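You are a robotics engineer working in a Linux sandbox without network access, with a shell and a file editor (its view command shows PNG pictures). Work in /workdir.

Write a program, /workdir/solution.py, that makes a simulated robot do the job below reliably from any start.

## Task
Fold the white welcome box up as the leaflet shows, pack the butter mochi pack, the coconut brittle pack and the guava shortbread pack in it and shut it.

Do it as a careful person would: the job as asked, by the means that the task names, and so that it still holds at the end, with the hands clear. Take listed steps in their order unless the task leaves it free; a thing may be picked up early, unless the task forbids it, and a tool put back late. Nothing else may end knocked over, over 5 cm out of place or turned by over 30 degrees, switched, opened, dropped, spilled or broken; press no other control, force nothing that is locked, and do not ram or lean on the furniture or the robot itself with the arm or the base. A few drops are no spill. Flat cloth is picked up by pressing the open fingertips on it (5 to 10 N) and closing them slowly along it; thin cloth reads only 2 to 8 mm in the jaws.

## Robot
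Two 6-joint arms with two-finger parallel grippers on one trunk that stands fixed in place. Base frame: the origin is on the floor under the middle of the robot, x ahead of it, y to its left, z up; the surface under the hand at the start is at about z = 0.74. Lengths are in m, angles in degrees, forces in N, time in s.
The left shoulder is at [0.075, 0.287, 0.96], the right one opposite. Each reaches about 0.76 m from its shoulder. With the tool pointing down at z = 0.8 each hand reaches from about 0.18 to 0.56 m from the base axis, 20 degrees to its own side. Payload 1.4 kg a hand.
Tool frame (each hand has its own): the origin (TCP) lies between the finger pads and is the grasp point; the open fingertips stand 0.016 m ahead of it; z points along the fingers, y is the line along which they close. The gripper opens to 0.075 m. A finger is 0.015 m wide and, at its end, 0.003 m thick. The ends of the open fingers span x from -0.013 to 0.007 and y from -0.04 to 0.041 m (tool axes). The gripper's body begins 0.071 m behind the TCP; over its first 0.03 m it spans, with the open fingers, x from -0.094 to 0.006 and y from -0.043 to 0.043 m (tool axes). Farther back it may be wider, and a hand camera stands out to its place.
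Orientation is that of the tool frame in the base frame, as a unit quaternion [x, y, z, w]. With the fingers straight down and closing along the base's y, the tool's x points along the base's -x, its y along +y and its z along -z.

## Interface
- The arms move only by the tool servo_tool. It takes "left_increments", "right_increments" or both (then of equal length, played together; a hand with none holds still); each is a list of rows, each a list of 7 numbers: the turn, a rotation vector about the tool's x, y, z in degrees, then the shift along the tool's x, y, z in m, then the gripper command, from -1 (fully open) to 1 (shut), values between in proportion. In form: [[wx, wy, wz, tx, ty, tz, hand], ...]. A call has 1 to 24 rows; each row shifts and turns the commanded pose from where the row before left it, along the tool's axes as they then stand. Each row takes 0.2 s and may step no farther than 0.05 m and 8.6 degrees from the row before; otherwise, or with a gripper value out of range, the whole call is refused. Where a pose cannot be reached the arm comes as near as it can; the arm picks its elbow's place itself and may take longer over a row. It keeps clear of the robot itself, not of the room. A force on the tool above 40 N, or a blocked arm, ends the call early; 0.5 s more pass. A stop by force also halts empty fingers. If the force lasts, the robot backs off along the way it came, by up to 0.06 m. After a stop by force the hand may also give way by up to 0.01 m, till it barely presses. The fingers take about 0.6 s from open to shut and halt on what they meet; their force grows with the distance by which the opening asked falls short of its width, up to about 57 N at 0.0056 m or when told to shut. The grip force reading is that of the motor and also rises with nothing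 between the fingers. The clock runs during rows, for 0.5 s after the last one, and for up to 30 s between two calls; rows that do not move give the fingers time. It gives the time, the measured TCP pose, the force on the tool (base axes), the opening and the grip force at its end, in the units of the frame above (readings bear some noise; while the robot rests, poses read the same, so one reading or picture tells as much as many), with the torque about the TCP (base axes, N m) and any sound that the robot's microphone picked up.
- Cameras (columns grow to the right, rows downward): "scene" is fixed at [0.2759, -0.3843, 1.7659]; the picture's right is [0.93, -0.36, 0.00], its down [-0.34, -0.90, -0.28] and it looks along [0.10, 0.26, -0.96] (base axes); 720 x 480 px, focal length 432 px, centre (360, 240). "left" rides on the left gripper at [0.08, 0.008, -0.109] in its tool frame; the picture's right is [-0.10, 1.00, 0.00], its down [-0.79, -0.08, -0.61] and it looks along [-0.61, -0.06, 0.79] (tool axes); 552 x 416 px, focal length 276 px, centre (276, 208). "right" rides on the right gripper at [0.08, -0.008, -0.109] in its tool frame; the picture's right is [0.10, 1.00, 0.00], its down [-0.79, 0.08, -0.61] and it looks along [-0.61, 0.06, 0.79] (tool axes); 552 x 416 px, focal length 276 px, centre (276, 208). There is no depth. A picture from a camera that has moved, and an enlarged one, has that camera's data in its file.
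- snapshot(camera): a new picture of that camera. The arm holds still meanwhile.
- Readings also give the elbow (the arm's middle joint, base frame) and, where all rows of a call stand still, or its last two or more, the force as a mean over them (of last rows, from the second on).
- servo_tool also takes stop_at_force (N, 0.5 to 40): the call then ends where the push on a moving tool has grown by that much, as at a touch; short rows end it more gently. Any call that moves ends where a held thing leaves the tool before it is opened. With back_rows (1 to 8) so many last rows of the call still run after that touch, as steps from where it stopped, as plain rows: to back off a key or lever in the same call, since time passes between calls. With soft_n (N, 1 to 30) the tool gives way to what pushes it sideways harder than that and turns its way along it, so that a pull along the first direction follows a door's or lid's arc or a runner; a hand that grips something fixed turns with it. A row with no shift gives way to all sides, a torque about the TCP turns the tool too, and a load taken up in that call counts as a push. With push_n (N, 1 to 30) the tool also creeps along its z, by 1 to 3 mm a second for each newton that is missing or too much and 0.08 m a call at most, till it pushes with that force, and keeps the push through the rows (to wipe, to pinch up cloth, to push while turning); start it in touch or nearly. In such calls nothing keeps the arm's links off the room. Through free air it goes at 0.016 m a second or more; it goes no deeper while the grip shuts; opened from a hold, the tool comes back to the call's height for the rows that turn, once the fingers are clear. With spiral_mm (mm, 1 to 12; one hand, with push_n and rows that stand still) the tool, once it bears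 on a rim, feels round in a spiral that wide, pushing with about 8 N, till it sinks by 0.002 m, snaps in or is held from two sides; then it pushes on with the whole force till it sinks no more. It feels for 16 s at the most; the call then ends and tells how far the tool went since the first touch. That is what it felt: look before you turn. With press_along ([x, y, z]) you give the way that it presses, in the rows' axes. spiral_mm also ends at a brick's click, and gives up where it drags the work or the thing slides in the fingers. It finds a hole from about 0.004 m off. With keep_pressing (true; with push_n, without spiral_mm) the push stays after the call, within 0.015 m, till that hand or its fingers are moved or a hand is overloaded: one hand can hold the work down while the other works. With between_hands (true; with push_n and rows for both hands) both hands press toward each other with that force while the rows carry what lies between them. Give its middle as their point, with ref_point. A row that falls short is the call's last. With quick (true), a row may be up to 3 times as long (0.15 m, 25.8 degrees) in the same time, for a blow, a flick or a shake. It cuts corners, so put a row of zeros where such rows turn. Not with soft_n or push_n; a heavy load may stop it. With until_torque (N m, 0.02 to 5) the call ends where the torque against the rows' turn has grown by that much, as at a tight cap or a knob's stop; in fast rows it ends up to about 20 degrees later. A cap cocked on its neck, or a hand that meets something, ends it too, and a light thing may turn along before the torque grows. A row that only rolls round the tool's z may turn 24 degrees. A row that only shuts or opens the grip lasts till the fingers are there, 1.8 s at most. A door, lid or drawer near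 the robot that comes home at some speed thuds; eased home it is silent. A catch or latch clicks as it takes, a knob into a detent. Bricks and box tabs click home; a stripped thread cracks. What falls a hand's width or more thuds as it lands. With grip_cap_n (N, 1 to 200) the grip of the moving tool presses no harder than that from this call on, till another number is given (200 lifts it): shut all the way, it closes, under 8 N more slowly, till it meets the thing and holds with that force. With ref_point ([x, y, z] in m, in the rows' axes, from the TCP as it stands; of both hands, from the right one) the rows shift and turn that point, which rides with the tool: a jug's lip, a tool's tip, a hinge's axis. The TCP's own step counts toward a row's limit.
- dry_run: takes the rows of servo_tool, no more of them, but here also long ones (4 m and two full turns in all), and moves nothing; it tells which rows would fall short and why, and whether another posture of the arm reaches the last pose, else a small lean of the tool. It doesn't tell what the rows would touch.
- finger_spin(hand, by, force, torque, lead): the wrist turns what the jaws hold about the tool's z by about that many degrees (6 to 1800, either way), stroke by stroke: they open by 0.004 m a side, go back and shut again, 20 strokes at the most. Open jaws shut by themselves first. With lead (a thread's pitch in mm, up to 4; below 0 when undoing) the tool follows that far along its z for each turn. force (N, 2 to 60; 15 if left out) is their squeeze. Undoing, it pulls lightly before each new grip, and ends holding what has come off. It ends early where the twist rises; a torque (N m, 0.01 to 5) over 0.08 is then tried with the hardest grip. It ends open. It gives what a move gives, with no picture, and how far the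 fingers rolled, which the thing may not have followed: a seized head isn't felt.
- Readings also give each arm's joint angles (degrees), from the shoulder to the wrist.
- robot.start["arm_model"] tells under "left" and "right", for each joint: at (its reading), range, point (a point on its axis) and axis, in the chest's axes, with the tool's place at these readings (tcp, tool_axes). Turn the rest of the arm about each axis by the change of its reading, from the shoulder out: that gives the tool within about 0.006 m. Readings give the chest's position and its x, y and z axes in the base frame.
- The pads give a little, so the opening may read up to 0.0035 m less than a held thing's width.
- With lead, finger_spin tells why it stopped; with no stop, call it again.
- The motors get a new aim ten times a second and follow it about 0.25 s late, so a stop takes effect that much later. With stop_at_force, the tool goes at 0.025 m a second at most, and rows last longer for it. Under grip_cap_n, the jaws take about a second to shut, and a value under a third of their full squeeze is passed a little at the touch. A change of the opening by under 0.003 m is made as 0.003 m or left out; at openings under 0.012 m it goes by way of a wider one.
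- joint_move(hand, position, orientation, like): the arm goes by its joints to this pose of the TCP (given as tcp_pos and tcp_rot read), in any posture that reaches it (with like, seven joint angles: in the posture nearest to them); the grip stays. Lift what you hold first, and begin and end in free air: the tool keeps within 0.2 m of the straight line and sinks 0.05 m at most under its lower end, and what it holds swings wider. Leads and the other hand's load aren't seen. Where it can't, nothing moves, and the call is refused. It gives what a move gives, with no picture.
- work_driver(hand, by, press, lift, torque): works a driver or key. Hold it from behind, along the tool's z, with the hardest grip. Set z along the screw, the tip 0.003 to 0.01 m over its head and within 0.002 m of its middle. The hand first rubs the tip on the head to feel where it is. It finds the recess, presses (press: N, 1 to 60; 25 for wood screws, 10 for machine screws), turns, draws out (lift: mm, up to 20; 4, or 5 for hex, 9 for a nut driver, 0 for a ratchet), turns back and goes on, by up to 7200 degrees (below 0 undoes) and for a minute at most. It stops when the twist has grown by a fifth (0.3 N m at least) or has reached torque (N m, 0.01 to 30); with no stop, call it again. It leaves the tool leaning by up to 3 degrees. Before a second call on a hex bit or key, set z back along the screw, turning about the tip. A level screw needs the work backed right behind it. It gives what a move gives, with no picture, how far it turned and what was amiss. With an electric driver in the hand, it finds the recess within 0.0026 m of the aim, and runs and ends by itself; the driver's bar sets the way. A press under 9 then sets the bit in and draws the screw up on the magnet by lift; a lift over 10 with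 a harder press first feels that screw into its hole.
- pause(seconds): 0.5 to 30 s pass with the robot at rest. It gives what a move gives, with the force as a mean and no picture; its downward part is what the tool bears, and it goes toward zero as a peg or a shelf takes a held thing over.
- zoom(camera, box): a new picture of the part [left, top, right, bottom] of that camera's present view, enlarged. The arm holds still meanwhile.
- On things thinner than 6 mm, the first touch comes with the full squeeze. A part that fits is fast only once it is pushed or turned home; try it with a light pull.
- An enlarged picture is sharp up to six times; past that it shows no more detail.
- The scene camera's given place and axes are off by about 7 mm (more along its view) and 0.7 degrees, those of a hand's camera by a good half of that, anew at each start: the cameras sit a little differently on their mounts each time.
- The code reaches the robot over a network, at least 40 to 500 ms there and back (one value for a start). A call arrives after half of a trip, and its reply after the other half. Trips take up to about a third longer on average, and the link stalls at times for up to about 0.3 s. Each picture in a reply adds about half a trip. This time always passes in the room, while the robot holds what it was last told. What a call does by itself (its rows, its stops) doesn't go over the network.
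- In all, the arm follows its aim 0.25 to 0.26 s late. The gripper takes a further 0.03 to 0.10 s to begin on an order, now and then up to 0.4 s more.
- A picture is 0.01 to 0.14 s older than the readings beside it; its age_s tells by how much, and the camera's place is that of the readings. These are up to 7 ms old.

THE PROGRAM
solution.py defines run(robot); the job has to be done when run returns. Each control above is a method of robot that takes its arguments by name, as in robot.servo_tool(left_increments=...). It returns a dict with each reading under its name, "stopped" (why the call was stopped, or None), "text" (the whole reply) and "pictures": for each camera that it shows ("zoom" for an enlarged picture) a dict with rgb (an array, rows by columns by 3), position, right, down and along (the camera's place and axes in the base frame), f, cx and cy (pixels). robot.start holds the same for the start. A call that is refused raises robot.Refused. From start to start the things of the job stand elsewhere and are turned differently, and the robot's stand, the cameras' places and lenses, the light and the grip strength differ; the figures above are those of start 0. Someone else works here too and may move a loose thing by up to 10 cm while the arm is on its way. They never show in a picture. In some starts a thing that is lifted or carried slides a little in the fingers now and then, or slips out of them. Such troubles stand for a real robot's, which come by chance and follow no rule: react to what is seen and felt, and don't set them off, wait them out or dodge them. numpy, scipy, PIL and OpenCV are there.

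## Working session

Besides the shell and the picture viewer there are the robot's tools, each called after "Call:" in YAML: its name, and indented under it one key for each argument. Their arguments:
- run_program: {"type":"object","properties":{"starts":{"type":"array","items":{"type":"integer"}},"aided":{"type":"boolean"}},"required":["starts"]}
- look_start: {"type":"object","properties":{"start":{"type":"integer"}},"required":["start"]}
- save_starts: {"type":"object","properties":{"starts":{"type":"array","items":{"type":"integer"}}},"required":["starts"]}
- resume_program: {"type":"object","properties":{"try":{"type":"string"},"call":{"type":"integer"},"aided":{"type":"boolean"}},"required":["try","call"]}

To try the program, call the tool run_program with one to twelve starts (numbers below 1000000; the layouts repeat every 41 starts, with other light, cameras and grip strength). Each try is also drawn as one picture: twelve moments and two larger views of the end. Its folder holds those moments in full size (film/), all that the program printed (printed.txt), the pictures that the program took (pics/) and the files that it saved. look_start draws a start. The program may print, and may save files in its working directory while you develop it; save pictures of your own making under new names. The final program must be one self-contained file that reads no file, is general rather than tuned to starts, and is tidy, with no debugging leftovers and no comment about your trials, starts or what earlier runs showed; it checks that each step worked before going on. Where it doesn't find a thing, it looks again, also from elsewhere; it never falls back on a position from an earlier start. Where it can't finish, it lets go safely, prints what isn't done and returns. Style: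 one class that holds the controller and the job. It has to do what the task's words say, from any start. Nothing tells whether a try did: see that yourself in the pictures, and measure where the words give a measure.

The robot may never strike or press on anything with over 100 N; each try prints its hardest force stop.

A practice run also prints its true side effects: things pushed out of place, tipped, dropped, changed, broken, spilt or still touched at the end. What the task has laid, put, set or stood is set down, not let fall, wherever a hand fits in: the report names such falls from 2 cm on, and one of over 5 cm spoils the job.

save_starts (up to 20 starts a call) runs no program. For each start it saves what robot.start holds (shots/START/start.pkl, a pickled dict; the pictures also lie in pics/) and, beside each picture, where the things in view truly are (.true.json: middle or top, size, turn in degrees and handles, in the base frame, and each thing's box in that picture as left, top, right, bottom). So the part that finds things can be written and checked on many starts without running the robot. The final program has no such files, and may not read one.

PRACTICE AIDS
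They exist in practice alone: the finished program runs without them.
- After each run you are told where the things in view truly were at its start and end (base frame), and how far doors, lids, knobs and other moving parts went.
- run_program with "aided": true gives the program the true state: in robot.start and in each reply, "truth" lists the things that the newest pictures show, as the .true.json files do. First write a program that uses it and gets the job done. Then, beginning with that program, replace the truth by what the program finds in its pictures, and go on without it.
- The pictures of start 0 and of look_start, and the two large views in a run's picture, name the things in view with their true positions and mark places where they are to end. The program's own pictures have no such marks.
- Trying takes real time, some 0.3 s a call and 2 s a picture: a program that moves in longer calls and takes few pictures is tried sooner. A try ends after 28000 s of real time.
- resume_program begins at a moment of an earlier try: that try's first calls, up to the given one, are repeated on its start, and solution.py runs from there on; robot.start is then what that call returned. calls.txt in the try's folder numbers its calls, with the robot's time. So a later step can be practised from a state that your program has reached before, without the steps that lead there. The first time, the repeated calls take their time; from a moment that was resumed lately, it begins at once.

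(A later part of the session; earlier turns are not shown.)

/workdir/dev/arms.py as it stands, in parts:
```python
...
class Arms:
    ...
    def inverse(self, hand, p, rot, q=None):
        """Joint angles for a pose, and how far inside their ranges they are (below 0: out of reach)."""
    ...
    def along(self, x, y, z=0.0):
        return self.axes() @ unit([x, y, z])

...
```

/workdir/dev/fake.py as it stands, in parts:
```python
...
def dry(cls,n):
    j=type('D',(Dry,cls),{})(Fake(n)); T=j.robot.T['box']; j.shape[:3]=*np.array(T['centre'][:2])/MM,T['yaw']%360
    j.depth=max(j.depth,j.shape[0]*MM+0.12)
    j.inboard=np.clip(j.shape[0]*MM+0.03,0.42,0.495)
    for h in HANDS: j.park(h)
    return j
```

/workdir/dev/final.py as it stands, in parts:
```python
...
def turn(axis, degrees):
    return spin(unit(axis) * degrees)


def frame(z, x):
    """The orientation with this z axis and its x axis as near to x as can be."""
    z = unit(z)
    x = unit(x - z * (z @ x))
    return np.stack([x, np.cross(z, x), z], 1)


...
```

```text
truly, parts that move: white welcome box right side turns from 90 (shut) to 0 (open) degrees: 0 at the start, 0 to 160.6 on the way, 91.6 at the end; white welcome box right back ear turns from 90 (shut) to 0 (open) degrees: 0 at the start, -77.7 to 158.4 on the way, 89.6 at the end; white welcome box right front ear turns from 90 (shut) to 0 (open) degrees: -0 at the start, -77.7 to 154.2 on the way, 89.6 at the end; white welcome box back wall turns from 90 (shut) to 0 (open) degrees: -0 at the start, -0.6 to 90.6 on the way, 87.5 at the end; white welcome box front wall turns from 90 (shut) to 0 (open) degrees: -0 at the start, -0 to 91.2 on the way, 89.4 at the end; white welcome box right lid wing turns from 90 (shut) to 0 (open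) degrees: 0 at the start, 0 to 166.6 on the way, 92 at the end; white welcome box wall top turns from 90 (shut) to 0 (open) degrees: -0 at the start, -0 to 98.4 on the way, 92.4 at the end; white welcome box inner wall turns from 90 (shut) to 0 (open) degrees: -0 at the start, -0 to 109.5 on the way, 86.8 at the end
get_bearings@42 fold_sides@297 square_sides@403 fold_ears@511 reach_under@538 roll_front@615 pack@754 fold_flap@828 fold_wings@1139 shut@1232
 [1232] t1942 [0.447, -0.105] 173.0  bw=88 fw=89 iw=87 lbe=90 lfe=90 llw=97 ls=90 l=94 lf=86 rbe=90 rfe=90 rlw=92 rs=92 wt=92

start 69: the program ran to its end; ended at 1846 s after 1206 calls; force stops 0; side effects: none; picture: runs/112_start69/film.png
truly, at the start (base frame, m): white welcome box middle [0.386, -0.235, 0.741], turned 177.0 degrees; butter mochi pack middle [0.307, 0.04, 0.751], turned 169.0 degrees; white welcome box inside top [0.386, -0.237, 0.743], turned 177.0 degrees; coconut brittle pack middle [0.519, 0.142, 0.749], turned -83.0 degrees; guava shortbread pack middle [0.451, 0.037, 0.75], turned -103.0 degrees; white welcome box right side middle [0.275, -0.23, 0.741], turned to 0.0 degrees (shut 90.0, open 0.0); white welcome box back wall middle [0.38, -0.351, 0.741], turned to -0.0 degrees (shut 90.0, open 0.0); white welcome box right back ear middle [0.27, -0.345, 0.741], turned to 0.0 degrees (shut 90.0, open 0.0); white welcome box front wall middle [0.391, -0.119, 0.741], turned to -0.0 degrees (shut 90.0, open 0.0); white welcome box left side middle [0.496, -0.24, 0.741], turned to 0.0 degrees (shut 90.0, open 0.0); white welcome box right front ear middle [0.281, -0.113, 0.741], turned to -0.0 degrees (shut 90.0, open 0.0); white welcome box wall top middle [0.392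, -0.092, 0.741], turned to -0.0 degrees (shut 90.0, open 0.0); white welcome box left back ear middle [0.491, -0.355, 0.741], turned to 0.0 degrees (shut 90.0, open 0.0); white welcome box inner wall middle [0.394, -0.065, 0.741], turned to 0.0 degrees (shut 90.0, open 0.0); white welcome box left front ear middle [0.502, -0.123, 0.741], turned to -0.0 degrees (shut 90.0, open 0.0); white welcome box lid middle [0.375, -0.461, 0.741], turned to 0.0 degrees (shut 90.0, open 0.0)
truly, at the end (base frame, m): white welcome box middle [0.455, -0.109, 0.741], turned -179.0 degrees; butter mochi pack middle [0.449, -0.067, 0.754], turned 92.0 degrees; white welcome box inside top [0.455, -0.111, 0.743], turned -179.0 degrees; coconut brittle pack middle [0.453, -0.111, 0.752], turned -89.0 degrees; guava shortbread pack middle [0.455, -0.16, 0.753], turned -88.0 degrees; white welcome box right back ear middle [0.398, -0.199, 0.765], turned to 89.5 degrees (shut 90.0, open 0.0); white welcome box back wall middle [0.457, -0.202, 0.766], turned to 87.4 degrees (shut 90.0, open 0.0); white welcome box right lid wing middle [0.374, -0.115, 0.769], turned to 92.3 degrees (shut 90.0, open 0.0); white welcome box right side middle [0.369, -0.111, 0.766], turned to 91.0 degrees (shut 90.0, open 0.0); red syrup bottle middle [0.51, -0.665, 0.803], turned -94.0 degrees; white welcome box left back ear middle [0.516, -0.196, 0.765], turned to 89.4 degrees (shut 90.0, open 0.0); white welcome box lid middle [0.455, -0.116, 0.788], turned to 93.4 degrees (shut 90.0, open 0.0)
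truly, parts that move: white welcome box right side turns from 90 (shut) to 0 (open) degrees: 0 at the start, 0 to 159.7 on the way, 91 at the end; white welcome box back wall turns from 90 (shut) to 0 (open) degrees: -0 at the start, -0.5 to 90.5 on the way, 87.4 at the end; white welcome box right back ear turns from 90 (shut) to 0 (open) degrees: 0 at the start, -74.7 to 157.6 on the way, 89.5 at the end; white welcome box front wall turns from 90 (shut) to 0 (open) degrees: -0 at the start, -0 to 90.9 on the way, 89.4 at the end; white welcome box left side turns from 90 (shut) to 0 (open) degrees: 0 at the start, 0 to 161.5 on the way, 90.5 at the end; white welcome box right front ear turns from 90 (shut) to 0 (open) degrees: -0 at the start, -74.8 to 154.3 on the way, 89.6 at the end; white welcome box wall top turns from 90 (shut) to 0 (open) degrees: -0 at the start, -0.1 to 98.3 on the way, 93.4 at the end; white welcome box left back ear turns from 90 (shut) to 0 (open) degrees: 0 at the start, -78.9 to 160.7 on the way, 89.4 at the end
get_bearings@48 fold_sides@369 square_sides@480 fold_ears@589 reach_under@616 roll_front@692 pack@804 fold_flap@876 fold_wings@1112 shut@1206
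 [1206] t1846 [0.455, -0.109] -179.0  bw=87 fw=89 iw=86 lbe=89 lfe=90 llw=94 ls=90 l=93 lf=86 rbe=90 rfe=90 rlw=92 rs=91 wt=93
```

```bash
cd /workdir/runs; for s in 35 76; do echo "#### $s"; cat 112_start$s/log.txt | cut -c1-1500; done
```

```text
#### 35
   blank [500.7 -44.3 173.1] 0.647983630414761;    blank [477.2 -57.4 174.7] 0.8336390519347376; 0.90 0.89 0.88 0.84 0.81 0.90 0.90 0.90 0.90 0.92 0.87 0.94 0.89 0.89 0.93 0.92    blank [506.2 -34.4 173.1] 0.5865035564011726;    blank [483.5 -60.8 174.2] 0.8329451019777512; 
== get_bearings [47] t155 [0.483, -0.065] 173.0  
 Pg(504,222,31)e(-7,5,0) Pc(611,205,93)e(-8,7,0) Pb(323,229,76)e(-8,3,1)   row -0.06042727987974791;  >>51 right : row 23 (row 23: joint 6 at its end ; short by 0.017 m and 7.0 degrees)
 >>53 right : row 4 (row 4: joint 6 at its end ; short by 0.01 m and 1.0 degrees)
 Lr88(-1,8,1); >>56 right : row 5 (row 5: joint 6 at its end ; short by 0.007 m and 1.0 degrees)
   T0,0,1,2,2,2,2,2,2,1,1,1,2,1,1,3,2,2,1,2,0,2,0,1; FAIL the right hand found nothing under it
#### 76
   blank [491.7 -72.9 173.1] 0.8020801483396615; 0.92 0.92 0.90 0.89 0.88 0.92 0.93 0.95 0.91 0.92 0.89 0.94 0.89 0.89 0.94 0.93    blank [491.8 -72.9 173.1] 0.8026419984805926; 
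== get_bearings [41] t134 [0.483, -0.066] 173.0  
 Pg(504,222,31)e(-8,5,0) Pb(323,229,76)e(-8,4,1) Pc(609,205,92)e(-10,7,-1)   row -0.06086310623856863;  Lr86(0,9,1);   T2,2,4,5,8,10;    right side (8, -1) ease -68.5 up 3.7; -3:0/w70/F27 -3:0/w70/F26 -3:0/w61/F25 -3:0/w52/F24<-3,1,1> -3:1/w51/F25 99:9/w39/F17<14,-3,-3>  >>64 right : row 1 (row 1: joint 4 at its end ; short by 0.007 m and 2.0 degrees)
 >>65 stopped in row 5 (right hand): the force on the tool passed its limit at 40 N 
 >>66 right : row 1 (row 1: joint 4 at its end ; short by 0.025 m and 4.0 degrees)
<-3,-1,1> Lr39(-52,-22,3); Lr42(-52,-17,2); Lr39(-40,-14,7); Lr43(-53,-17,2);FAIL the box is not to be made out
```

```bash
cd /workdir/runs; echo "#### 39"; cat 112_start39/log.txt | cut -c1-900
```

```text
#### 39
   blank [ 420.  -211.   159.6] 0.868727207848491; 0.93 0.92 0.93 0.90 0.89 0.92 0.93  >>19 right : row 12 (row 12: the arm would meet the robot's body; short by 0.018 m and 0.0 degrees)
0.92 0.87 0.88 0.82 0.85 0.84 0.83 0.87 0.85    blank [ 419.9 -211.   159.6] 0.8694631551371892; 
== get_bearings [44] t139 [0.416, -0.213] 159.0  
 Pg(474,32,179)e(-2,0,0) Pc(287,4,138)e(0,0,0) Pb(415,110,175)e(0,0,0)   row -0.24442752493697648;  Lr87(1,0,-0);   T2,2,2,2,2,2,6,6,10; 0:0/w75/F17<38,-27,5>  Lr87(0,-2,-1); Lr88(0,0,-1);   T2,2,2,5,9;    right side (0, -1) ease 4.5 up 1.2; -3:0/w70/F23 -3:0/w70/F27 -3:0/w61/F26 -3:0/w52/F24 -3:1/w52/F26 99:3/w40/F18 <3,1,0> Lr86(-1,-5,-1); Lr87(-3,-5,-1); M rs=3+1;
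 Lr90(-0,-2,-1);   T2,1,2,6,10;    right side (0, -1) ease 4.5 up 2.4; -4:3/w69/F26 -4:3/w69/F26 -4:3/w59/F22 -4:3/w51/F26<-2,0,0> -4:4/w48/F26 -4:5/w48/F25 99:3/w35/F16<16,-3,-1>  Lr86(-1,-4,-1); Lr86(-2,-4,-1); M rs=3+1;
 Lr88(0,-2,-1);   T2,2,2,3,2,1,2,2,6,6,8; 0:3/w75/F23<-29,-1,4>  Lr87(-1,-0,-1); Lr89(-0,-1,-1);   T3,2,2,1,6,6,10;    right side (0, -1) ease 4.5 up -0.7; -2:3/w70/F25 -2:3/w70/F26 -2:3/w61/F26<-3,1,0> -2:4/w57/F24 -2:4/w57/F26 99:15/w44/F17<4,-1,0>  Lr86(-1,-4,0); Lr87(-2,-3,0); M rs=15-1;
 Lr89(0,-1,-0);   T2,1,1,1,2,4,8;    right side (0, -1) ease 4.5 up -1.8; 0:15/w75/F25 0:15/w75/F25 0:15/w65/F24 0:16/w62/F25 0:16/w62/F28 99:49/w45/F17<10,-2,-1> <2,0,-1> Lr86(0,-4,-0); Lr86(-2,-4,-0); M rs=26-4;
 Lr88(1,-1,-0);   T2,1,2,2,2,1,7,8;    right side (0, -1) ease 4.5 up -2.8; 0:26/w75/F25 0:26/w75/F26 0:26/w65/F25 0:27/w61/F26 0:28/w61/F27 99:69/w43/F20<6,-1,0> <2,0,0> Lr85(-3,-5,-1); Lr87(-3,-5,-1); M rs=37+1;
 Lr86(-1,-2,-1);   T2,2,2,2,2,3,7,9;    right side (0, -1) ease 4.5 up -2.1; 0:37/w75/F25 0:37/w75/F26 0:37/w65/F23 0:42/w57/F24 0:56/w47/F25 0:67/w39/F24 0:76/w32/F25 0:88/w23/F23 0:89/w23/F28 99:122/w18/F20  Lr80(-2,-4,-1); Lr85(-2,-4,-1); M rs=70-0;
 Lr82(-1,-0,-1);<-63,-2,15> Lr83(-2,-4,-1); M rs=70-0; Lr88(-1,-0,-0);   T2,1,1,2,2,3,1,3,4,7,8;    left side (0, -1) ease 4.2 up -3.0; -3:0/w71/F25 -3:0/w71/F26 -3:0/w62/F24<2,1,0> -3:1/w62/F25 99:15/w44/F18<-7,-1,0>  Lr87(-3,-5,-1); Lr83(-3,-4,-1); M ls=15-1;
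 Lr86(-2,-3,-1);   T2,2,2,1,1,1,2,3,5,7,8,10;    left side (0, 1) ease 4.3 up -3.4; 0:15/w75/F26 0:15/w75/F26 0:16/w68/F26 0:17/w68/F26 99:84/w44/F17 <-12,-5,2> Lr85(-4,-4,-0); Lr83(-4,-4,-0); M ls=46-2;
 Lr84(-2,-3,-0);   T1,2,2,1,2,2,2,5,6,8;    left side (0, 1) ease 4.4 up -3.0; 0:46/w75/F26 0:46/w75/F26 0:46/w66/F26 0:55/w58/F26 0:65/w50/F24 0:76/w42/F25 0:85/w34/F26 0:91/w31/F26 0:92/w31/F26 99:134/w21/F16<-4,-2,0>  Lr84(-3,-3,-0); Lr83(-3,-3,-0); M ls=78-2;

== fold_sides [376] t602 [0.38, -0.256] -178.0  ls=78 rs=70
 Lr82(-1,-1,-1);<13,11,-2> Lr83(-3,-3,-0); M rs=70-0; Ll81(-1,-4,-1);   T1,2,2,2,3,5,5,6,6,7,8; 0:70/w0/F23<0,-2,0> 70 d1 F-1; 78 d3 F1; 93 d4 F-0; 108 d4 F1; 118 d6 F2; 138:136/w0/F4    -5; 141:140/w0/F7    -8; 144:144/w0/F11    -8; 147:148/w0/F10    -8; 150:151/w0/F11    -8; 153:157/w0/F8    -8; 157:160/w0/F11    -8;  Lr85(-2,-3,-1) rfe=-41+41; Lr86(-3,-4,-1) rfe=-41+41; M rs=94+2 rbe=-41-3;
 Ll78(-0,-2,-1);   T2,2,2,4,5,6,7,8,9; 0:94/w0/F24 82 d1 F-2; 92 d4 F-2; 100 d4 F-2; 114 d3 F0; 128 d3 F-0; 138:81/w0/F0    -8; 141:78/w0/F2    -8; 144:78/w0/F1    -8; 147:78/w0/F0    -8; 150:78/w0/F1    -8; 153:78/w0/F0    -8; 157:78/w0/F1    -8; <1,-2,0> Lr84(-2,-3,-1); Lr80(-2,-3,-1); M ls=65+1 lbe=-1-3;
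76 d1 F-0; 88 d4 F-3; 98 d4 F-2; 114 d3 F-1; 131 d2 F1; 138:81/w0/F1    -8; 142:78/w0/F1    -8; 146:78/w0/F2    -8; 150:78/w0/F-0    -8; 154:78/w0/F2    -8; 158:78/w0/F2    -8; 162:78/w0/F2    -8;  Lr85(-3,-5,-1); Lr81(-2,-4,-1); M ls=68+0 lbe=-1+1;
79 d1 F-1; 90 d2 F-2; 99 d5 F-1; 115 d3 F-1; 131 d2 F0; 139:82/w0/F1    -8; 143:78/w0/F2    -8; 148:78/w0/F1    -8; 152:78/w0/F2    -8; 157:78/w0/F-1    -8; 161:78/w0/F1    -8; 166:78/w0/F1    -8;  Lr87(-3,-5,-1); Lr81(-2,-5,-1); M ls=66-0 lbe=-1+1;
FAIL the left side would not stand square
```

```bash
cd /workdir/dev; cat fake.py; cat > t_near2.py <<'E'
from fake import *
np.set_printoptions(precision=0,suppress=True,linewidth=200)
j=dry(Box,12); j.depth=0.61
name='right side'
_,point,outward,depth=CREASES[name]
for sh in ((483,-60,174),(483,-60,180),(483,-60,186),(460,-60,174),(460,-60,180),(483,-100,174),(483,-100,180),(483,-150,174)):
    j.shape[:3]=sh; print(sh)
    for side in (1,-1):
        for pitch in (0,8,-8,16,-16):
            o=[];q=None
            for lean,w,up in ((-3,70,15),(10,60,0),(20,50,0),(26,depth,0),(32,depth,0)):
                inward=-j.along(*outward); axis=np.cross(UP,inward)
                rot=turn(axis,lean)@turn(inward,pitch)@frame(-UP,side*axis)
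                mid=j.at(*point,CARD+up)+(inward*14-turn(axis,lean)@inward*w/2)*MM
                q,m=j.inverse('right',mid-rot@[0,0,TIP],rot,q); o.append(m)
            print('   ',side,pitch,np.array(o),np.degrees(q))
E
python t_near2.py
```

```text
"""Kinematic stand-in: checks rows and joint limits only."""
from box import *
from dbg import shot
import traceback
class Fake:
    class Refused(Exception): pass
    def __init__(s,n):
        s.start,s.T=shot(n); s.kin=Arms(s); s.r={k:v for k,v in s.start.items() if k!='pictures'}; s.r.update(stopped=None,text='')
        s.kin.reading=s.r; s.kin.depth=9; s.kin.flaws={h:np.zeros(18) for h in HANDS}; s.cmd={h:s.kin.read(h) for h in HANDS}; s.n=0; s.rows=0; s.floor=0.7425; s.least=42; s.path=[]
    def servo_tool(s,**kw):
        s.n+=1; s.r=dict(s.r,text='')
        for h in HANDS:
            rows=kw.get(h+'_increments')
            if not rows: continue
            assert len(rows)<=24; p,rot=s.cmd[h]; q=np.radians(np.array(s.r[h+'_joint angles'])[JOINTS]); s.rows+=len(rows)
            for i,row in enumerate(rows):
                assert np.linalg.norm(row[:3])<=8.6 and np.linalg.norm(row[3:6])<=0.05 and abs(row[6])<=1,row
                p=p+rot@row[3:6]; rot=rot@spin(row[:3]); q,m=s.kin.inverse(h,p,rot,q); s.path.append((h,p,rot,q))
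                if m<1.0:
                    print('!!',h,'call',s.n,'row',i,'of',len(rows),'margin %.1f'%m,np.degrees(q).round(),p.round(3),[f.name for f in traceback.extract_stack()[-7:-2]][::-1])
                    if m<-46: raise RuntimeError('far out of reach')
                    if m<-29: s.r['text']=h+' hand out of reach'; p,rot=s.kin.forward(h,q)[:2]; break
            s.cmd[h]=p,rot; ja=np.zeros(7); ja[JOINTS]=np.degrees(q); tip=(p+rot[:,2]*TIP)[2]
            s.r.update({h+'_tcp_pos':p,h+'_tcp_rot':Rotation.from_matrix(rot).as_quat(),h+'_joint angles':ja,h+'_force':[0,0,min(26,max(0,(s.floor-tip)*4000))],h+'_grip_width':max((1-row[6])*0.0375,min(s.least*MM,s.r[h+'_grip_width']))})
        return s.r
    def pause(s,seconds): return s.r
class Dry:
    def note(s,*w): pass
    def state(s,*w): pass
    def error(s,hand,q,flaws=None): return np.zeros(3),np.eye(3)
    def view(s,hand): pass
    at_ear=False
    def fold_ear(s,*a): s.at_ear=True; super().fold_ear(*a); s.at_ear=False
    def spot_packs(s,view):
        for k in PACKS:
            t=s.robot.T[k]; s.places.setdefault(k,np.r_[np.array(t["centre"][:2])/MM,t["yaw"]+90])
        return set(PACKS)
    def fit(s,view,loose): return s.shape,{1:1},1
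    def measure(s,hand,spots,ranges,*a):
        import arms; arms.agreement=lambda *a:(0,0); arms.breadth=lambda *a:0; old=s.shape.copy(); super().measure(hand,spots,{k:(0,1) for k in ranges},*a); s.shape=old
        for n in ranges:
            a=s.angle(n); s.shape=s.bent({n:(92 if s.at_ear else -30) if "ear" in n else 35 if n=="front wall" else (25 if a<5 else 55 if not s.again else 90) if n=="back wall" else (8 if a<5 else 44 if not s.again else [70,90][s.again-1]) if n=="lid" else 80 if 40<a<50 else 20 if a<9 else 45 if a<30 else 95})
        if "lid" in ranges and old[2+PANELS.index("lid")]>50: s.again+=1
    again=0
    def touch(s,hand,**k): return s.pose(hand)[0][2]-4*MM
def dry(cls,n):
    j=type('D',(Dry,cls),{})(Fake(n)); T=j.robot.T['box']; j.shape[:3]=*np.array(T['centre'][:2])/MM,T['yaw']%360
    j.depth=max(j.depth,j.shape[0]*MM+0.12)
    j.inboard=np.clip(j.shape[0]*MM+0.03,0.42,0.495)
    for h in HANDS: j.park(h)
    return j
(483, -60, 174)
    1 0 [-70. -54. -40. -31.   1.] [ 25.  67.  57.  84.  74. 117.]
    1 8 [-60. -46. -34.   0.   2.] [ 22.  63.  67.  75.  68. 116.]
    1 -8 [-82. -63. -46. -37. -65.] [ 27.  74.  42.  88.  80. 118.]
    1 16 [-51. -40. -29.   1.   3.] [ 20.  59.  76.  67.  62. 115.]
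    1 -16 [ -96.  -73.  -54.  -64. -143.] [ 30.  86.  14.  88.  86. 118.]
    -1 0 [  45.   29.   12.  -35. -114.] [ 33.  78.  32.  88.  70. -55.]
    -1 8 [ 54.  38.  22.  11. -45.] [ 31.  79.  31.  88.  65. -56.]
    -1 -8 [  35.   19.  -32. -112. -126.] [ 36.  78.  33.  85.  76. -54.]
    -1 16 [64. 48. 31. 21.  9.] [ 28.  69.  50.  79.  59. -56.]
    -1 -16 [  23.    7.  -71.  -95. -121.] [ 38.  93.   2.  88.  81. -53.]
(483, -60, 180)
    1 0 [-42. -29.   3.   5.   0.] [ 25.  69.  53.  88.  77. 111.]
    1 8 [-31.   2.   5.   7.   8.] [ 22.  65.  63.  80.  71. 110.]
    1 -8 [-56. -39.   0.   3. -79.] [ 27.  75.  39.  88.  83. 113.]
    1 16 [ 2.  4.  7.  8. 10.] [ 19.  62.  71.  73.  65. 108.]
    1 -16 [ -70.  -50.  -34.  -59. -152.] [ 30.  86.  13.  88.  89. 115.]
    -1 0 [ 47.  30.  12. -33. -63.] [ 34.  89.  12.  88.  73. -60.]
    -1 8 [ 55.  38.  21.   9. -67.] [ 31.  80.  28.  88.  67. -62.]
    -1 -8 [ 38.  21.   2. -97. -81.] [ 36.  90.   9.  88.  79. -59.]
    -1 16 [63. 45. 28. 17.  4.] [ 28.  71.  46.  84.  61. -63.]
    -1 -16 [  29.   12. -106. -149. -164.] [ 39.  82.  25.  85.  84. -58.]
(483, -60, 186)
    1 0 [  3.   6.   9.   9. -39.] [ 25.  71.  49.  88.  80. 106.]
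    1 8 [ 7.  9. 12. 13.  4.] [ 22.  68.  58.  84.  74. 104.]
    1 -8 [-28.   3.   6.   3. -92.] [ 27.  77.  36.  88.  86. 108.]
    1 16 [10. 12. 14. 15. 10.] [ 19.  65.  65.  78.  67. 102.]
    1 -16 [ -43.  -27.    3.  -54. -170.] [ 30.  81.  22.  88.  92. 110.]
    -1 0 [ 49.  31.  13. -31. -75.] [ 34.  88.  13.  88.  76. -66.]
    -1 8 [ 56.  37.  19.   7. -89.] [ 31.  82.  25.  88.  70. -67.]
    -1 -8 [  42.   24.    5. -108. -163.] [ 37.  81.  25.  88.  82. -64.]
    -1 16 [ 58.  43.  25.  13. -27.] [ 28.  73.  43.  88.  63. -69.]
    -1 -16 [  34.   16.  -53. -131. -145.] [ 39.  79.  33.  87.  87. -63.]
(460, -60, 174)
    1 0 [-78. -60. -45. -35. -26.] [ 26.  62.  68.  78.  74. 118.]
    1 8 [-67. -52. -39. -31.   1.] [ 24.  58.  77.  70.  68. 117.]
    1 -8 [-90. -69. -52. -41. -31.] [ 29.  67.  57.  87.  79. 118.]
    1 16 [-58. -46. -34. -27.   2.] [ 21.  55.  85.  62.  61. 116.]
    1 -16 [-103.  -79.  -59.  -48.  -85.] [ 31.  74.  42.  88.  85. 118.]
    -1 0 [ 47.  33.  18.   8. -59.] [ 35.  79.  32.  88.  70. -54.]
    -1 8 [57. 42. 27. 18.  7.] [ 32.  69.  51.  81.  64. -54.]
    -1 -8 [  37.   23.    8.  -56. -130.] [ 37.  78.  32.  88.  75. -53.]
    -1 16 [64. 51. 36. 27. 17.] [ 30.  63.  63.  71.  59. -55.]
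    -1 -16 [  26.   12.  -65. -141. -154.] [ 40.  81.  29.  85.  80. -52.]
(460, -60, 180)
    1 0 [-50. -34.   1.   3.   6.] [ 26.  63.  65.  81.  77. 112.]
    1 8 [-37.   0.   3.   5.   7.] [ 23.  60.  73.  74.  70. 111.]
    1 -8 [-63. -45. -30.   1. -31.] [ 29.  68.  55.  88.  83. 114.]
    1 16 [-27.   3.   5.   7.   9.] [ 21.  57.  80.  67.  64. 109.]
    1 -16 [-78. -56. -39. -29. -88.] [ 31.  74.  42.  88.  88. 116.]
    -1 0 [ 50.  34.  18.   7. -64.] [ 35.  78.  34.  88.  72. -59.]
    -1 8 [58. 42. 26. 15.  4.] [ 32.  70.  49.  84.  66. -60.]
    -1 -8 [ 41.  25.   9. -42. -80.] [ 38.  88.  15.  88.  78. -58.]
    -1 16 [62. 49. 33. 23. 12.] [ 30.  64.  60.  76.  61. -61.]
    -1 -16 [  31.   16.  -32. -117.  -83.] [ 40.  91.  11.  88.  83. -57.]
(483, -100, 174)
    1 0 [-51. -36.   1.   3.   5.] [ 20.  63.  65.  81.  76. 113.]
    1 8 [-39. -27.   3.   5.   7.] [ 18.  60.  73.  74.  70. 111.]
    1 -8 [-65. -46. -31.   1. -33.] [ 23.  68.  55.  88.  82. 114.]
    1 16 [-28.   2.   5.   7.   8.] [ 15.  58.  80.  67.  64. 110.]
    1 -16 [-79. -58. -40. -30. -92.] [ 26.  75.  40.  88.  88. 116.]
    -1 0 [ 49.  33.  18.   7. -70.] [ 29.  79.  32.  88.  72. -59.]
    -1 8 [58. 41. 25. 15.  3.] [ 27.  71.  48.  85.  66. -60.]
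    -1 -8 [ 40.  25.   9. -47. -91.] [ 32.  91.   9.  88.  78. -58.]
    -1 16 [62. 49. 33. 23. 12.] [ 24.  65.  59.  76.  60. -61.]
    -1 -16 [  31.   16.  -37. -123. -171.] [ 35.  82.  25.  88.  83. -56.]
(483, -100, 180)
    1 0 [1. 4. 7. 9. 4.] [ 20.  65.  62.  84.  80. 107.]
    1 8 [ 5.  7. 10. 11. 10.] [ 17.  62.  69.  78.  73. 105.]
    1 -8 [-37.   1.   5.   7. -41.] [ 23.  69.  53.  88.  86. 109.]
    1 16 [ 8. 10. 12. 13. 15.] [ 14.  60.  75.  72.  67. 103.]
    1 -16 [-53. -34.   2.   1. -92.] [ 26.  75.  41.  88.  91. 112.]
    -1 0 [ 51.  34.  18.   6. -71.] [ 30.  78.  34.  88.  75. -64.]
    -1 8 [58. 41. 24. 13.  1.] [ 27.  71.  48.  87.  69. -66.]
    -1 -8 [  44.   27.   11.  -34. -148.] [ 33.  80.  28.  88.  81. -62.]
    -1 16 [61. 47. 30. 19.  8.] [ 24.  66.  57.  80.  63. -67.]
    -1 -16 [  35.   19.    2. -114. -167.] [ 35.  81.  28.  88.  86. -61.]
(483, -150, 174)
    1 0 [1. 4. 7. 9. 9.] [ 14.  60.  71.  79.  80. 107.]
    1 8 [ 5.  7. 10. 11. 13.] [ 11.  58.  77.  74.  73. 105.]
    1 -8 [-39.   1.   4.   6.   3.] [ 17.  63.  64.  85.  86. 109.]
    1 16 [ 8. 10. 12. 14. 15.] [  8.  56.  83.  68.  67. 103.]
    1 -16 [-55. -36.   1.   4. -46.] [ 20.  67.  56.  88.  91. 112.]
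    -1 0 [54. 38. 22. 12.  1.] [ 24.  70.  52.  87.  75. -64.]
    -1 8 [61. 44. 28. 18.  7.] [ 21.  65.  60.  81.  69. -65.]
    -1 -8 [ 46.  31.  16.   6. -63.] [ 27.  76.  41.  88.  80. -62.]
    -1 16 [56. 50. 33. 23. 13.] [ 18.  61.  67.  75.  63. -67.]
    -1 -16 [  38.   23.    8.  -37. -148.] [ 30.  87.  18.  88.  86. -60.]
```

```bash
cd /workdir/runs; for s in 36 77; do echo "#### $s"; awk '/== fold_flap/{f=1} f' 112_start$s/log.txt | cut -c1-520; done
```

```text
#### 36
== fold_flap [1072] t1736 [0.427, -0.068] -179.0  fw=89 iw=86 lbe=90 lfe=90 ls=91 lf=52 rbe=88 rfe=90 rs=90 wt=93
 Lr83(-21,-9,-1);   T3,1,2,2,1,1,2,2,3,5,6,9,8,9,11;    left lid wing (0, 1) ease 4.2 up 7.0; -3:0/w62/F26 -3:0/w62/F25 -3:0/w53/F26 -3:2/w52/F26 -3:2/w52/F26  >>1099 stopped in row 8 (right hand): the force on the tool passed its limit at 47 N 
99:16/w49/F10 <-7,2,-4> Lr81(-19,-9,-1); Lr85(-22,-9,-1); M llw=16-0;
 Lr85(-23,-8,-1);   T3,2,2,2,2,0,1,2,2,6,7,8,9;    left lid wing (0, 1) ease 4.4 up 9.5; 0:16/w74/F23 0:16/w74/F24 0:17/w72/F25 0:17/w72/F25 99:125/w30/F18<-6,0,-1> <-3,-1,-2> Lr81(-19,-9,-1); Lr84(-22,-8,-0); M llw=71-1;
 Lr81(-23,-8,-0);   T2,2,2,2,1,1,2,4,6,7,10;    left lid wing (0, 1) ease 4.4 up 7.4; 0:71/w74/F20 0:71/w74/F22 9:71/w74/F24 16:81/w69/F24 22:94/w63/F23 28:106/w56/F23 33:123/w46/F24<-3,-1,0> 34:140/w35/F24 31:157/w25/F27 15:171/w20/F29 99:171/w20/F28 <-4,-1,-1> Lr77(-20,-10,-1); Lr84(-22,-9,-1); M llw=99-1;
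 Lr75(-19,-6,-1);<52,-2,6> Lr82(-18,-7,-2); M rs=92-2; Lr87(-22,-10,-1);   T2,2,2,7,12;    right lid wing (0, -1) ease 4.4 up 4.9; -3:0/w63/F13<-2,-2,-1> -3:0/w62/F21 -3:0/w55/F22 -3:0/w46/F22 -3:2/w45/F24 -3:2/w45/F24 99:1/w32/F20 <-3,-3,-1> Lr85(-22,-8,-1); Lr82(-22,-9,-1); M rlw=1+1;
 Lr78(-22,-9,-1);<4,6,3> Lr82(-18,-7,-2); M rs=92+0; Lr87(-22,-10,-1);   T2,2,1,7,7,12;    right lid wing (0, -1) ease 4.4 up 5.2; -4:1/w63/F13<-2,-2,-2> -4:1/w62/F23 -4:1/w54/F23 -4:1/w46/F24 -4:2/w44/F25 -4:2/w44/F24 99:0/w30/F17 <-4,-3,-1> Lr83(-23,-10,-1); Lr80(-22,-9,-1); M rlw=0+2;
 Lr76(-21,-9,-2);<6,4,2> Lr78(-18,-8,-1); M rs=92-2; Lr86(-23,-11,-1);   T2,2,2,6,8,12;    right lid wing (0, -1) ease 4.4 up 4.0; -2:0/w63/F14<-2,-1,0> -2:0/w62/F24 -2:0/w54/F23 -2:0/w46/F23 -2:2/w44/F25 -2:2/w44/F25 99:2/w31/F19 <-3,-4,-1> Lr78(-22,-9,-1); Lr81(-21,-8,-1); M rlw=2+2;
 Lr74(-21,-9,-2);<5,6,2> Lr76(-17,-7,-2); M rs=92-2; Lr86(-23,-9,-1);   T2,3,4,8,12;    right lid wing (0, -1) ease 4.4 up 5.0; -5:2/w62/F14<-3,-2,-1> -5:2/w62/F24 -5:2/w52/F22 -5:2/w44/F23 -5:2/w44/F25 99:2/w30/F18 <-3,-3,-2> Lr84(-22,-9,-0); Lr81(-21,-9,-1); M rlw=2+2;
 Lr76(-21,-9,-1);<5,4,3> Lr76(-16,-7,-2); M rs=92+0; Lr86(-22,-10,-1);   T2,2,2,2,8,12;    right lid wing (0, -1) ease 4.4 up 4.7; -3:2/w62/F14<-2,-2,-1> -3:2/w62/F23 -3:2/w54/F23 -3:2/w46/F23 -3:3/w45/F25 -3:4/w44/F25 99:12/w31/F16 <-3,-3,-2> Lr84(-23,-9,-0); Lr80(-22,-8,-0); M rlw=12+4;
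 Lr86(-24,-9,-0);   T2,2,5,8,10;    right lid wing (0, -1) ease 4.4 up 3.0; 0:12/w75/F19 0:12/w75/F22 0:12/w67/F21 0:12/w59/F24 0:13/w57/F25 0:14/w57/F24 99:49/w39/F19<1,1,2> <-3,-3,-2> Lr84(-24,-9,-0); Lr81(-22,-9,-1); M rlw=26-0;
 Lr85(-24,-10,-1);   T2,2,4,10;    right lid wing (0, -1) ease 4.4 up 3.0; 0:26/w75/F15 0:26/w75/F23 0:26/w68/F21 0:26/w60/F23 0:28/w56/F25<-2,-1,0> 0:28/w56/F25 99:63/w34/F18<4,3,2> <-5,-4,-2> Lr84(-23,-9,-1); Lr80(-22,-9,-1); M rlw=34-2;
 Lr86(-24,-10,-1);   T2,1,4,6,11;    right lid wing (0, -1) ease 4.4 up 2.5; 0:34/w75/F18 0:34/w75/F24 0:34/w67/F22 0:34/w59/F23 0:36/w53/F24 0:38/w52/F24 0:38/w51/F24 99:98/w30/F19 <-4,-4,-2> Lr79(-23,-9,-0); Lr80(-23,-9,-1); M rlw=56-2;
 Lr68(-23,-11,-1);<12,15,5> Lr83(-18,-7,-1); M rs=92+0; Lr83(-22,-10,-1);   T2,2,3,6,8,11;    right lid wing (0, -1) ease 4.4 up 5.7; 0:56/w75/F16 0:56/w75/F22 10:56/w65/F25 18:57/w61/F27 26:64/w55/F23 32:71/w48/F20 32:62/w36/F15<4,3,3> 32:67/w28/F23 32:73/w23/F33 26:71/w21/F32 99:71/w21/F32 <-5,-5,-2> Lr84(-22,-10,-1); Lr80(-21,-9,-1); M rlw=54+2;
 Lr85(-24,-10,-1);   T1,2,3,5,9;    right lid wing (0, -1) ease 4.4 up 5.1; 0:54/w75/F16 0:54/w75/F22 10:54/w66/F25 18:54/w62/F27 25:62/w56/F24 32:71/w48/F21 32:63/w39/F16<3,2,2> 32:63/w30/F23<2,1,1> 32:68/w25/F31 23:65/w21/F33 99:65/w21/F33 <-4,-5,-2> Lr84(-22,-9,-1); Lr80(-21,-9,-1); M rlw=52+1;
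 Lr86(-25,-8,-0);   T2,1,1,2,7,9;    right lid wing (0, 1) ease 4.4 up 5.3; 0:52/w75/F19 0:52/w75/F22 10:52/w65/F25 18:54/w60/F26 26:62/w55/F24 32:68/w46/F18 32:62/w36/F16<2,2,3> 32:66/w28/F22 32:74/w21/F29 27:71/w20/F31 99:71/w20/F32 <-3,-1,-2> Lr83(-24,-9,-1); Lr77(-21,-9,-1); M rlw=54-1;
 Lr86(-25,-9,-1);   T2,2,2,4,7,8,12;    right lid wing (0, 1) ease 4.4 up 5.9; 0:54/w75/F18 0:54/w75/F22 10:54/w65/F26 18:54/w60/F26 26:62/w55/F23 32:68/w46/F18 32:58/w35/F15<3,2,3> 32:63/w28/F23 32:70/w21/F28 27:69/w20/F32 99:69/w20/F31 <-4,-2,-2> Lr84(-24,-9,-1); Lr78(-21,-9,-1); M rlw=54-1;
 Lr86(-25,-8,-1);   T3,2,2,5,7,11;    right lid wing (0, 1) ease 4.4 up 6.3; 0:54/w75/F14 0:54/w75/F22 10:54/w65/F24 18:54/w60/F27 26:62/w54/F24 32:69/w46/F18 32:58/w35/F15<2,2,2> 32:64/w28/F22 32:68/w24/F25 27:67/w22/F32 99:67/w22/F32 <-4,-1,-2> Lr84(-23,-9,-1); Lr78(-21,-9,-1); M rlw=54-1;
 Lr86(-24,-9,-1);   T1,2,1,4,6,9;    right lid wing (0, 1) ease 4.4 up 4.7; 0:54/w75/F19 0:54/w75/F22 10:54/w64/F27 18:54/w60/F28 26:61/w54/F24 32:68/w46/F19 32:61/w37/F15<3,2,2> 32:63/w28/F22 32:69/w23/F28 27:68/w20/F32 99:68/w20/F31 <-4,-1,-2> Lr83(-22,-9,-0); Lr77(-20,-9,-1); M rlw=54-1;
 Lr87(-24,-9,-0);   T3,2,0,3,3,7,10;    right lid wing (0, 1) ease 4.4 up 4.9; 0:54/w75/F16 0:54/w75/F22 10:54/w65/F26 18:54/w61/F26 26:63/w55/F23 32:69/w46/F20 32:61/w35/F15<2,2,3> 32:66/w28/F22 32:75/w20/F30 27:72/w20/F32 99:72/w20/F32 <-4,-2,-3> Lr83(-23,-9,-0); Lr78(-21,-9,-0); M rlw=54-2;
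 Lr86(-24,-8,-0);   T1,2,2,4,6,9;    right lid wing (0, 1) ease 4.4 up 4.5; 0:54/w75/F20 0:54/w75/F23 10:54/w66/F24 18:54/w60/F26 26:63/w55/F24 32:68/w46/F18 32:60/w36/F16<3,2,3> 32:64/w28/F21 32:72/w21/F27 27:70/w20/F31 99:70/w20/F31 <-4,-1,-2> Lr84(-24,-9,-1); Lr76(-21,-9,-1); M rlw=54-1;
 Lr86(-25,-9,-1);   T2,2,2,4,6,9;    right lid wing (0, 1) ease 4.4 up 3.8; 0:54/w75/F19 0:54/w75/F23 10:54/w65/F25 18:54/w60/F25 26:62/w54/F24 32:68/w46/F19 32:60/w35/F15<2,2,3> 32:65/w28/F24 32:73/w21/F29 27:70/w20/F31 99:70/w20/F31 <-4,-2,-3> Lr84(-23,-8,-1); Lr77(-21,-8,-1); M rlw=54-2;
 Lr86(-24,-8,-0);   T2,2,2,4,6,9;    right lid wing (0, 1) ease 4.4 up 3.2; 0:54/w75/F19 0:54/w75/F23 10:54/w65/F25 18:54/w61/F27 26:64/w55/F25 32:70/w46/F19 32:65/w37/F17<2,2,2> 32:69/w27/F22 32:76/w21/F28 27:75/w20/F32 99:75/w19/F32 <-3,-1,-2> Lr81(-23,-9,-0); Lr78(-21,-9,-1); M rlw=54-1;
 Lr73(-21,-7,-0);<8,-2,-4> Lr83(-18,-7,-1); M rs=92+0; Lr86(-23,-11,-1);   T3,2,3,6,9;    right lid wing (0, -1) ease 4.4 up 3.1; 0:54/w75/F19 0:54/w75/F23 10:54/w65/F25 18:54/w60/F27 26:60/w55/F23 32:66/w46/F20 32:58/w35/F13<3,3,3> 32:64/w28/F23 32:70/w22/F29 27:68/w21/F33 99:68/w21/F33 <-4,-7,-3> Lr83(-23,-9,-0); Lr77(-21,-8,-0); M rlw=54-0;
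 Lr86(-24,-8,-0);   T3,2,2,3,6,7,10;    right lid wing (0, 1) ease 4.4 up 2.1; 0:54/w75/F18 0:54/w75/F22 10:54/w65/F26 18:54/w61/F26 26:61/w54/F22 32:67/w46/F18 32:61/w37/F14<3,2,3> 32:64/w28/F21 32:72/w22/F27 26:68/w21/F33 99:68/w21/F33 <-3,-2,-2> Lr84(-24,-9,-0); Lr77(-22,-9,-1); M rlw=54-2;
FAIL the right lid wing would not fold up
#### 77
== fold_flap [1226] t1724 [0.429, -0.067] -179.0  fw=89 iw=86 lbe=82 lfe=90 ls=91 lf=51 rbe=96 rfe=90 rs=90 wt=94
 Lr77(-20,-9,-1);   T2,1,1,2,2,2,1,2,4,5,6,8,8,10;    left lid wing (0, 1) ease 4.2 up -2.0; -3:0/w62/F25 -3:0/w62/F24 -3:0/w52/F26 -3:1/w49/F24 -3:1/w49/F25  >>1252 stopped in row 9 (right hand): the force on the tool passed its limit at 43 N 
99:10/w39/F11  Lr77(-18,-11,-1) iw=86-7; Lr80(-23,-9,-1) iw=86-7; M llw=10+0;
 Lr80(-22,-9,-1) iw=86-7;   T2,1,2,2,2,3,3,5,5,6,8,9;    left lid wing (0, 1) ease 4.3 up 10.8; 0:10/w74/F23 0:10/w74/F24 0:10/w70/F26 0:11/w70/F25 99:112/w36/F19<-4,0,-2> <-2,0,0> Lr78(-19,-9,-1) iw=86-8; Lr79(-22,-9,-1) iw=86-8; M llw=63-1;
 Lr81(-22,-8,-1) iw=86-8;   T1,1,2,3,2,1,0,2,3,6,8,7,10;    left lid wing (0, 1) ease 4.4 up 9.9; 0:63/w74/F22 0:63/w74/F23 9:67/w69/F25 17:80/w64/F22 24:94/w58/F23 30:108/w50/F22 36:119/w44/F23 39:139/w32/F26<-3,0,-1> 36:156/w21/F24  >>1322 stopped in row 2 (right hand): the force on the tool passed its limit at 40 N 
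19:163/w16/F8<1,-2,1> 99:163/w16/F7  Lr72(-19,-11,-1) iw=86-9; Lr78(-21,-9,-1) iw=86-9; M llw=92-0;
 Lr76(-22,-10,-1) iw=86-9;   T1,3,2,2,3,4,5,6,7,9;    left lid wing (0, 1) ease 4.4 up 12.1; 0:92/w74/F20 0:92/w74/F25 9:92/w74/F22 16:92/w68/F24 22:98/w62/F23 28:109/w56/F20<-2,0,-1> 33:127/w45/F23 34:138/w38/F23 31:157/w26/F25 15:172/w20/F30 99:172/w20/F31 <-4,-1,-2> Lr75(-19,-10,-1) iw=86-9; Lr78(-22,-9,-0) iw=86-9; M llw=101-1;
 Lr69(-20,-6,-1) wt=94-7 iw=86-10;<41,-4,4> Lr81(-16,-7,-1) iw=86-9; M rs=92+0; Lr81(-23,-11,-1) iw=86-9;   T2,-0,3,6,8,12;    right lid wing (0, -1) ease 4.4 up 9.5; -3:0/w62/F15<-3,-2,-1> -3:0/w62/F22 -3:0/w54/F23 -3:0/w46/F23 -3:1/w44/F25 -3:1/w44/F24 99:0/w31/F18 <-5,-5,-3> Lr79(-22,-9,-0) iw=86-9; Lr77(-21,-10,-1) iw=86-9; M rlw=0+2;
 Lr75(-21,-8,-1) iw=86-10;<9,10,4> Lr81(-17,-8,-1) iw=86-9; M rs=92+0; Lr82(-24,-10,-1) iw=86-9;   T3,2,2,5,9;    right lid wing (0, -1) ease 4.4 up 8.8; -4:0/w62/F18<-2,-1,-1> -4:0/w62/F21 -4:0/w53/F22 -4:0/w45/F25 -4:1/w44/F25 99:0/w31/F19 <-5,-4,-2> Lr70(-22,-10,-1) iw=86-9; Lr77(-22,-10,-1) iw=86-10; M rlw=0+2;
 Lr75(-22,-9,-2) iw=86-11;<4,4,3> Lr81(-17,-8,-1) iw=86-10; M rs=92+0; Lr82(-22,-11,-1) iw=86-10;   T2,2,4,9;    right lid wing (0, -1) ease 4.4 up 9.3; -2:0/w62/F12 -2:0/w62/F22 -2:0/w54/F22 -2:0/w46/F22 -2:0/w45/F23 -2:0/w45/F24 99:0/w33/F22 <-6,-5,-3> Lr72(-22,-10,-1) iw=86-10; Lr77(-22,-10,-1) iw=86-10; M rlw=0+2;
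 Lr75(-22,-9,-1) iw=86-11;<7,6,3> Lr80(-17,-7,-1) iw=86-10; M rs=92+0; Lr82(-23,-11,-1) iw=86-10;   T2,3,4,8;    right lid wing (0, -1) ease 4.4 up 9.4; -5:0/w62/F13<-3,-1,-1> -5:0/w62/F23 -5:0/w52/F24 -5:0/w45/F24 -5:1/w42/F23 -5:1/w42/F25 99:0/w28/F15 <-5,-5,-3> Lr80(-23,-10,-1) iw=86-10; Lr72(-22,-10,-1) iw=86-11; M rlw=0+2;
 Lr76(-22,-8,-1) iw=86-12;<8,6,4> Lr73(-17,-9,-2) iw=86-11; M rs=92+0; Lr82(-23,-11,-2) iw=86-11;   T2,2,2,7,8,12;    right lid wing (0, -1) ease 4.4 up 8.1; -3:0/w62/F11<-2,-2,-2> -3:0/w62/F23 -3:0/w54/F23 -3:0/w44/F24 -3:1/w44/F25 99:1/w32/F22 <-5,-3,-1> Lr78(-22,-11,-1) iw=86-11; Lr71(-21,-10,-1) iw=86-11; M rlw=1+3;
 Lr75(-22,-9,-1) iw=86-12;<7,5,3> Lr81(-17,-8,-1) iw=86-12; M rs=92+0; Lr82(-23,-12,-1) iw=86-12;   T2,3,4,9;    right lid wing (0, -1) ease 4.4 up 8.4; -4:1/w63/F14<-2,-1,-1> -4:1/w63/F23 -4:1/w53/F22 -4:1/w45/F23 -4:2/w44/F23 99:0/w31/F18 <-5,-5,-2> Lr79(-22,-11,-1) iw=86-12; Lr73(-21,-9,-2) iw=86-12; M rlw=0+2;
 Lr76(-22,-9,-1) iw=86-13;<3,6,3> Lr80(-16,-7,-2) iw=86-12; M rs=92+0; Lr82(-22,-11,-2) iw=86-12;   T2,3,2,7,12;    right lid wing (0, -1) ease 4.4 up 7.4; -2:0/w63/F12<-2,-1,-2> -2:0/w63/F24 -2:0/w52/F23 -2:0/w44/F24 -2:0/w36/F26 -2:0/w27/F26 -2:0/w17/F26 -2:0/w9/F26 -2:0/w0/F26 -2:0/w0/F29 99:0/w0/F14 <-5,-5,-2> Lr79(-23,-10,-1) iw=86-12; Lr74(-21,-10,-1) iw=86-13; M rlw=0+2;
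 Lr75(-22,-9,-1) iw=86-14;<6,6,4> Lr79(-17,-8,-2) iw=86-13; M rs=92+0; Lr80(-22,-11,-1) iw=86-13;   T3,3,2,10;    right lid wing (0, -1) ease 4.4 up 7.6; -5:0/w62/F15<-2,-2,-1> -5:0/w62/F22 -5:0/w54/F22 -5:0/w46/F23 -5:0/w40/F24 -5:1/w40/F25 99:0/w27/F15 <-5,-4,-3> Lr76(-22,-9,-0) iw=86-13; Lr75(-21,-10,-1) iw=86-14; M rlw=0+2;
 Lr74(-22,-9,-1) iw=86-15;<7,4,3> Lr80(-16,-8,-1) iw=86-14; M rs=92+0; Lr80(-22,-11,-1) iw=86-14;   T2,5,9;    right lid wing (0, -1) ease 4.4 up 7.1; -3:0/w62/F13 -3:0/w62/F23 -3:0/w54/F21<-1,-2,0> -3:0/w46/F24 -3:0/w40/F24 -3:1/w40/F25 99:1/w27/F22 <-5,-3,-2> Lr74(-22,-11,-1) iw=86-15; Lr73(-20,-11,-2) iw=86-15; M rlw=1+3;
 Lr74(-22,-9,-1) iw=86-16;<5,6,2> Lr80(-17,-7,-1) iw=86-16; M rs=92+0; Lr63(-19,-9,-0) iw=86-17; Lr79(-18,-7,-1) iw=86-17; M rs=92+0; Lr74(-22,-9,-1) iw=86-19; Lr80(-18,-7,-1) iw=86-19; M rs=92+0; Lr81(-23,-11,-1) iw=86-19;   T2,2,3,6,10;    right lid wing (0, -1) ease 4.4 up 5.2; -4:1/w62/F15 -4:1/w62/F23 -4:1/w52/F24<-2,-1,0> -4:1/w44/F23 -4:1/w38/F24 -4:2/w38/F23 99:0/w28/F22 <-5,-5,-2> Lr74(-23,-9,-1) iw=86-19; Lr73(-21,-11,-1) iw=86-19; M rlw=0+2;
 Lr74(-22,-9,-1) iw=86-21; >>1844 stopped in row 2 (right hand): the force on the tool passed its limit at 49 N 
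 >>1845 stopped in row 5 (right hand): the force on the tool passed its limit at 45 N 
 >>1846 stopped in row 4 (right hand): the force on the tool passed its limit at 54 N 
 >>1847 stopped in row 4 (right hand): the force on the tool passed its limit at 50 N 
 >>1848 stopped in row 4 (right hand): the force on the tool passed its limit at 51 N 
<62,8,-1> Lr76(-16,-10,-1) iw=86-20; M rs=92-2; Lr71(-20,-10,-1) iw=86-22;<-38,-5,6> Lr79(-17,-10,-1) iw=86-21; M rs=90+2; Lr86(-21,-11,-1) iw=86-21;   T2,2,-1,2,4,6,11;    right lid wing (0, 1) ease 4.4 up 8.6; -2:0/w62/F27 -2:0/w62/F27 -2:0/w53/F23 -2:1/w53/F24 99:0/w37/F11<4,1,3>  Lr76(-22,-10,-1) iw=86-21; Lr74(-21,-12,-1) iw=86-22; M rlw=0+0;
 Lr86(-23,-10,-1) iw=86-22;   T3,2,8,12;    right lid wing (0, 1) ease 4.4 up 13.2; -5:0/w62/F23 -5:0/w62/F25 -5:0/w51/F23 -5:0/w43/F28 -5:1/w40/F26 -5:1/w40/F26 99:1/w28/F11<7,4,4>  Lr78(-22,-10,-1) iw=86-22; Lr76(-19,-10,-1) iw=86-22; M rlw=1+1;
 Lr73(-21,-9,-2) iw=86-24;<-12,-5,-6> Lr80(-17,-8,-2) iw=86-23; M rs=90+0; Lr86(-22,-10,-2) iw=86-23;   T1,2,2,4,8,13;    right lid wing (0, 1) ease 4.4 up 10.0; -3:1/w62/F23 -3:1/w62/F25 -3:1/w52/F26 -3:2/w50/F27 -3:2/w50/F26 99:0/w35/F9<5,3,3>  Lr79(-22,-10,-1) iw=86-23; Lr74(-19,-11,-1) iw=86-23; M rlw=0+0;
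 Lr87(-23,-9,-1) iw=86-23;   T2,1,2,2,6,11;    right lid wing (0, 1) ease 4.4 up 9.9; -4:0/w62/F22 -4:0/w62/F26 -4:0/w52/F23 -4:1/w44/F25 -4:2/w44/F29 99:0/w30/F9<6,4,4>  Lr78(-21,-11,-0) iw=86-23; Lr76(-16,-11,-1) iw=86-23; M rlw=0+2;
 Lr73(-20,-9,-1) iw=86-25;<-11,-5,-8> Lr82(-17,-9,-1) iw=86-24; M rs=90+0; Lr86(-22,-11,-1) iw=86-24;   T3,3,2,2,2,4,8,12;    right lid wing (0, 1) ease 4.4 up 8.0; -2:0/w62/F26 -2:0/w62/F25 -2:0/w54/F24 -2:1/w52/F26 -2:1/w52/F24 99:0/w39/F12<5,1,3>  Lr79(-21,-10,-1) iw=86-24; Lr75(-18,-11,-1) iw=86-24; M rlw=0+2;
 Lr86(-22,-9,-1) iw=86-24;   T2,4,7,10;    right lid wing (0, 1) ease 4.4 up 10.9; -5:0/w62/F27 -5:0/w62/F26 -5:0/w51/F23 -5:0/w42/F24 -5:1/w41/F24 99:1/w28/F10<5,3,4>  Lr78(-21,-10,-1) iw=86-25; Lr75(-17,-11,-1) iw=86-25; M rlw=1+3;
 Lr74(-20,-8,-2) iw=86-26;<-9,-5,-6> Lr82(-16,-8,-2) iw=86-25; M rs=90+0; Lr86(-22,-11,-2) iw=86-25;   T2,2,2,1,6,8,11;    right lid wing (0, 1) ease 4.4 up 7.5; -3:1/w62/F24 -3:1/w62/F27 -3:1/w52/F23 -3:2/w49/F25 -3:3/w49/F28 99:0/w36/F11<5,2,3>  Lr80(-22,-10,-1) iw=86-25; Lr75(-18,-11,-1) iw=86-25; M rlw=0+2;
 Lr87(-22,-8,-1) iw=86-25;   T3,2,3,2,5,10;    right lid wing (0, 1) ease 4.4 up 8.1; -4:0/w62/F27 -4:0/w62/F27 -4:0/w52/F24 -4:0/w45/F23 -4:1/w45/F26 99:0/w32/F10<6,4,4>  Lr79(-22,-11,-1) iw=86-25; Lr78(-17,-11,-1) iw=86-25; M rlw=0+4;
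 Lr75(-20,-10,-2) iw=86-26;<-12,-6,-7> Lr81(-16,-8,-2) iw=86-25; M rs=90+0; Lr86(-21,-11,-2) iw=86-25;   T3,2,2,2,6,11;    right lid wing (0, 1) ease 4.4 up 6.8; -2:0/w62/F26 -2:0/w62/F25 -2:0/w54/F24 -2:1/w53/F24 99:0/w38/F11<5,2,3>  Lr77(-22,-10,-1) iw=86-26; Lr76(-19,-10,-1) iw=86-26; M rlw=0+2;
 Lr87(-22,-8,-1) iw=86-26;   T2,2,6,9;    right lid wing (0, 1) ease 4.4 up 8.8; -5:0/w62/F27 -5:0/w62/F27 -5:0/w51/F26 -5:0/w43/F25 -5:1/w41/F23 -5:1/w41/F25 99:0/w27/F8<7,4,4>  Lr77(-22,-10,-0) iw=86-26; Lr78(-16,-10,-1) iw=86-26; M rlw=0+4;
FAIL the right lid wing would not fold up
```

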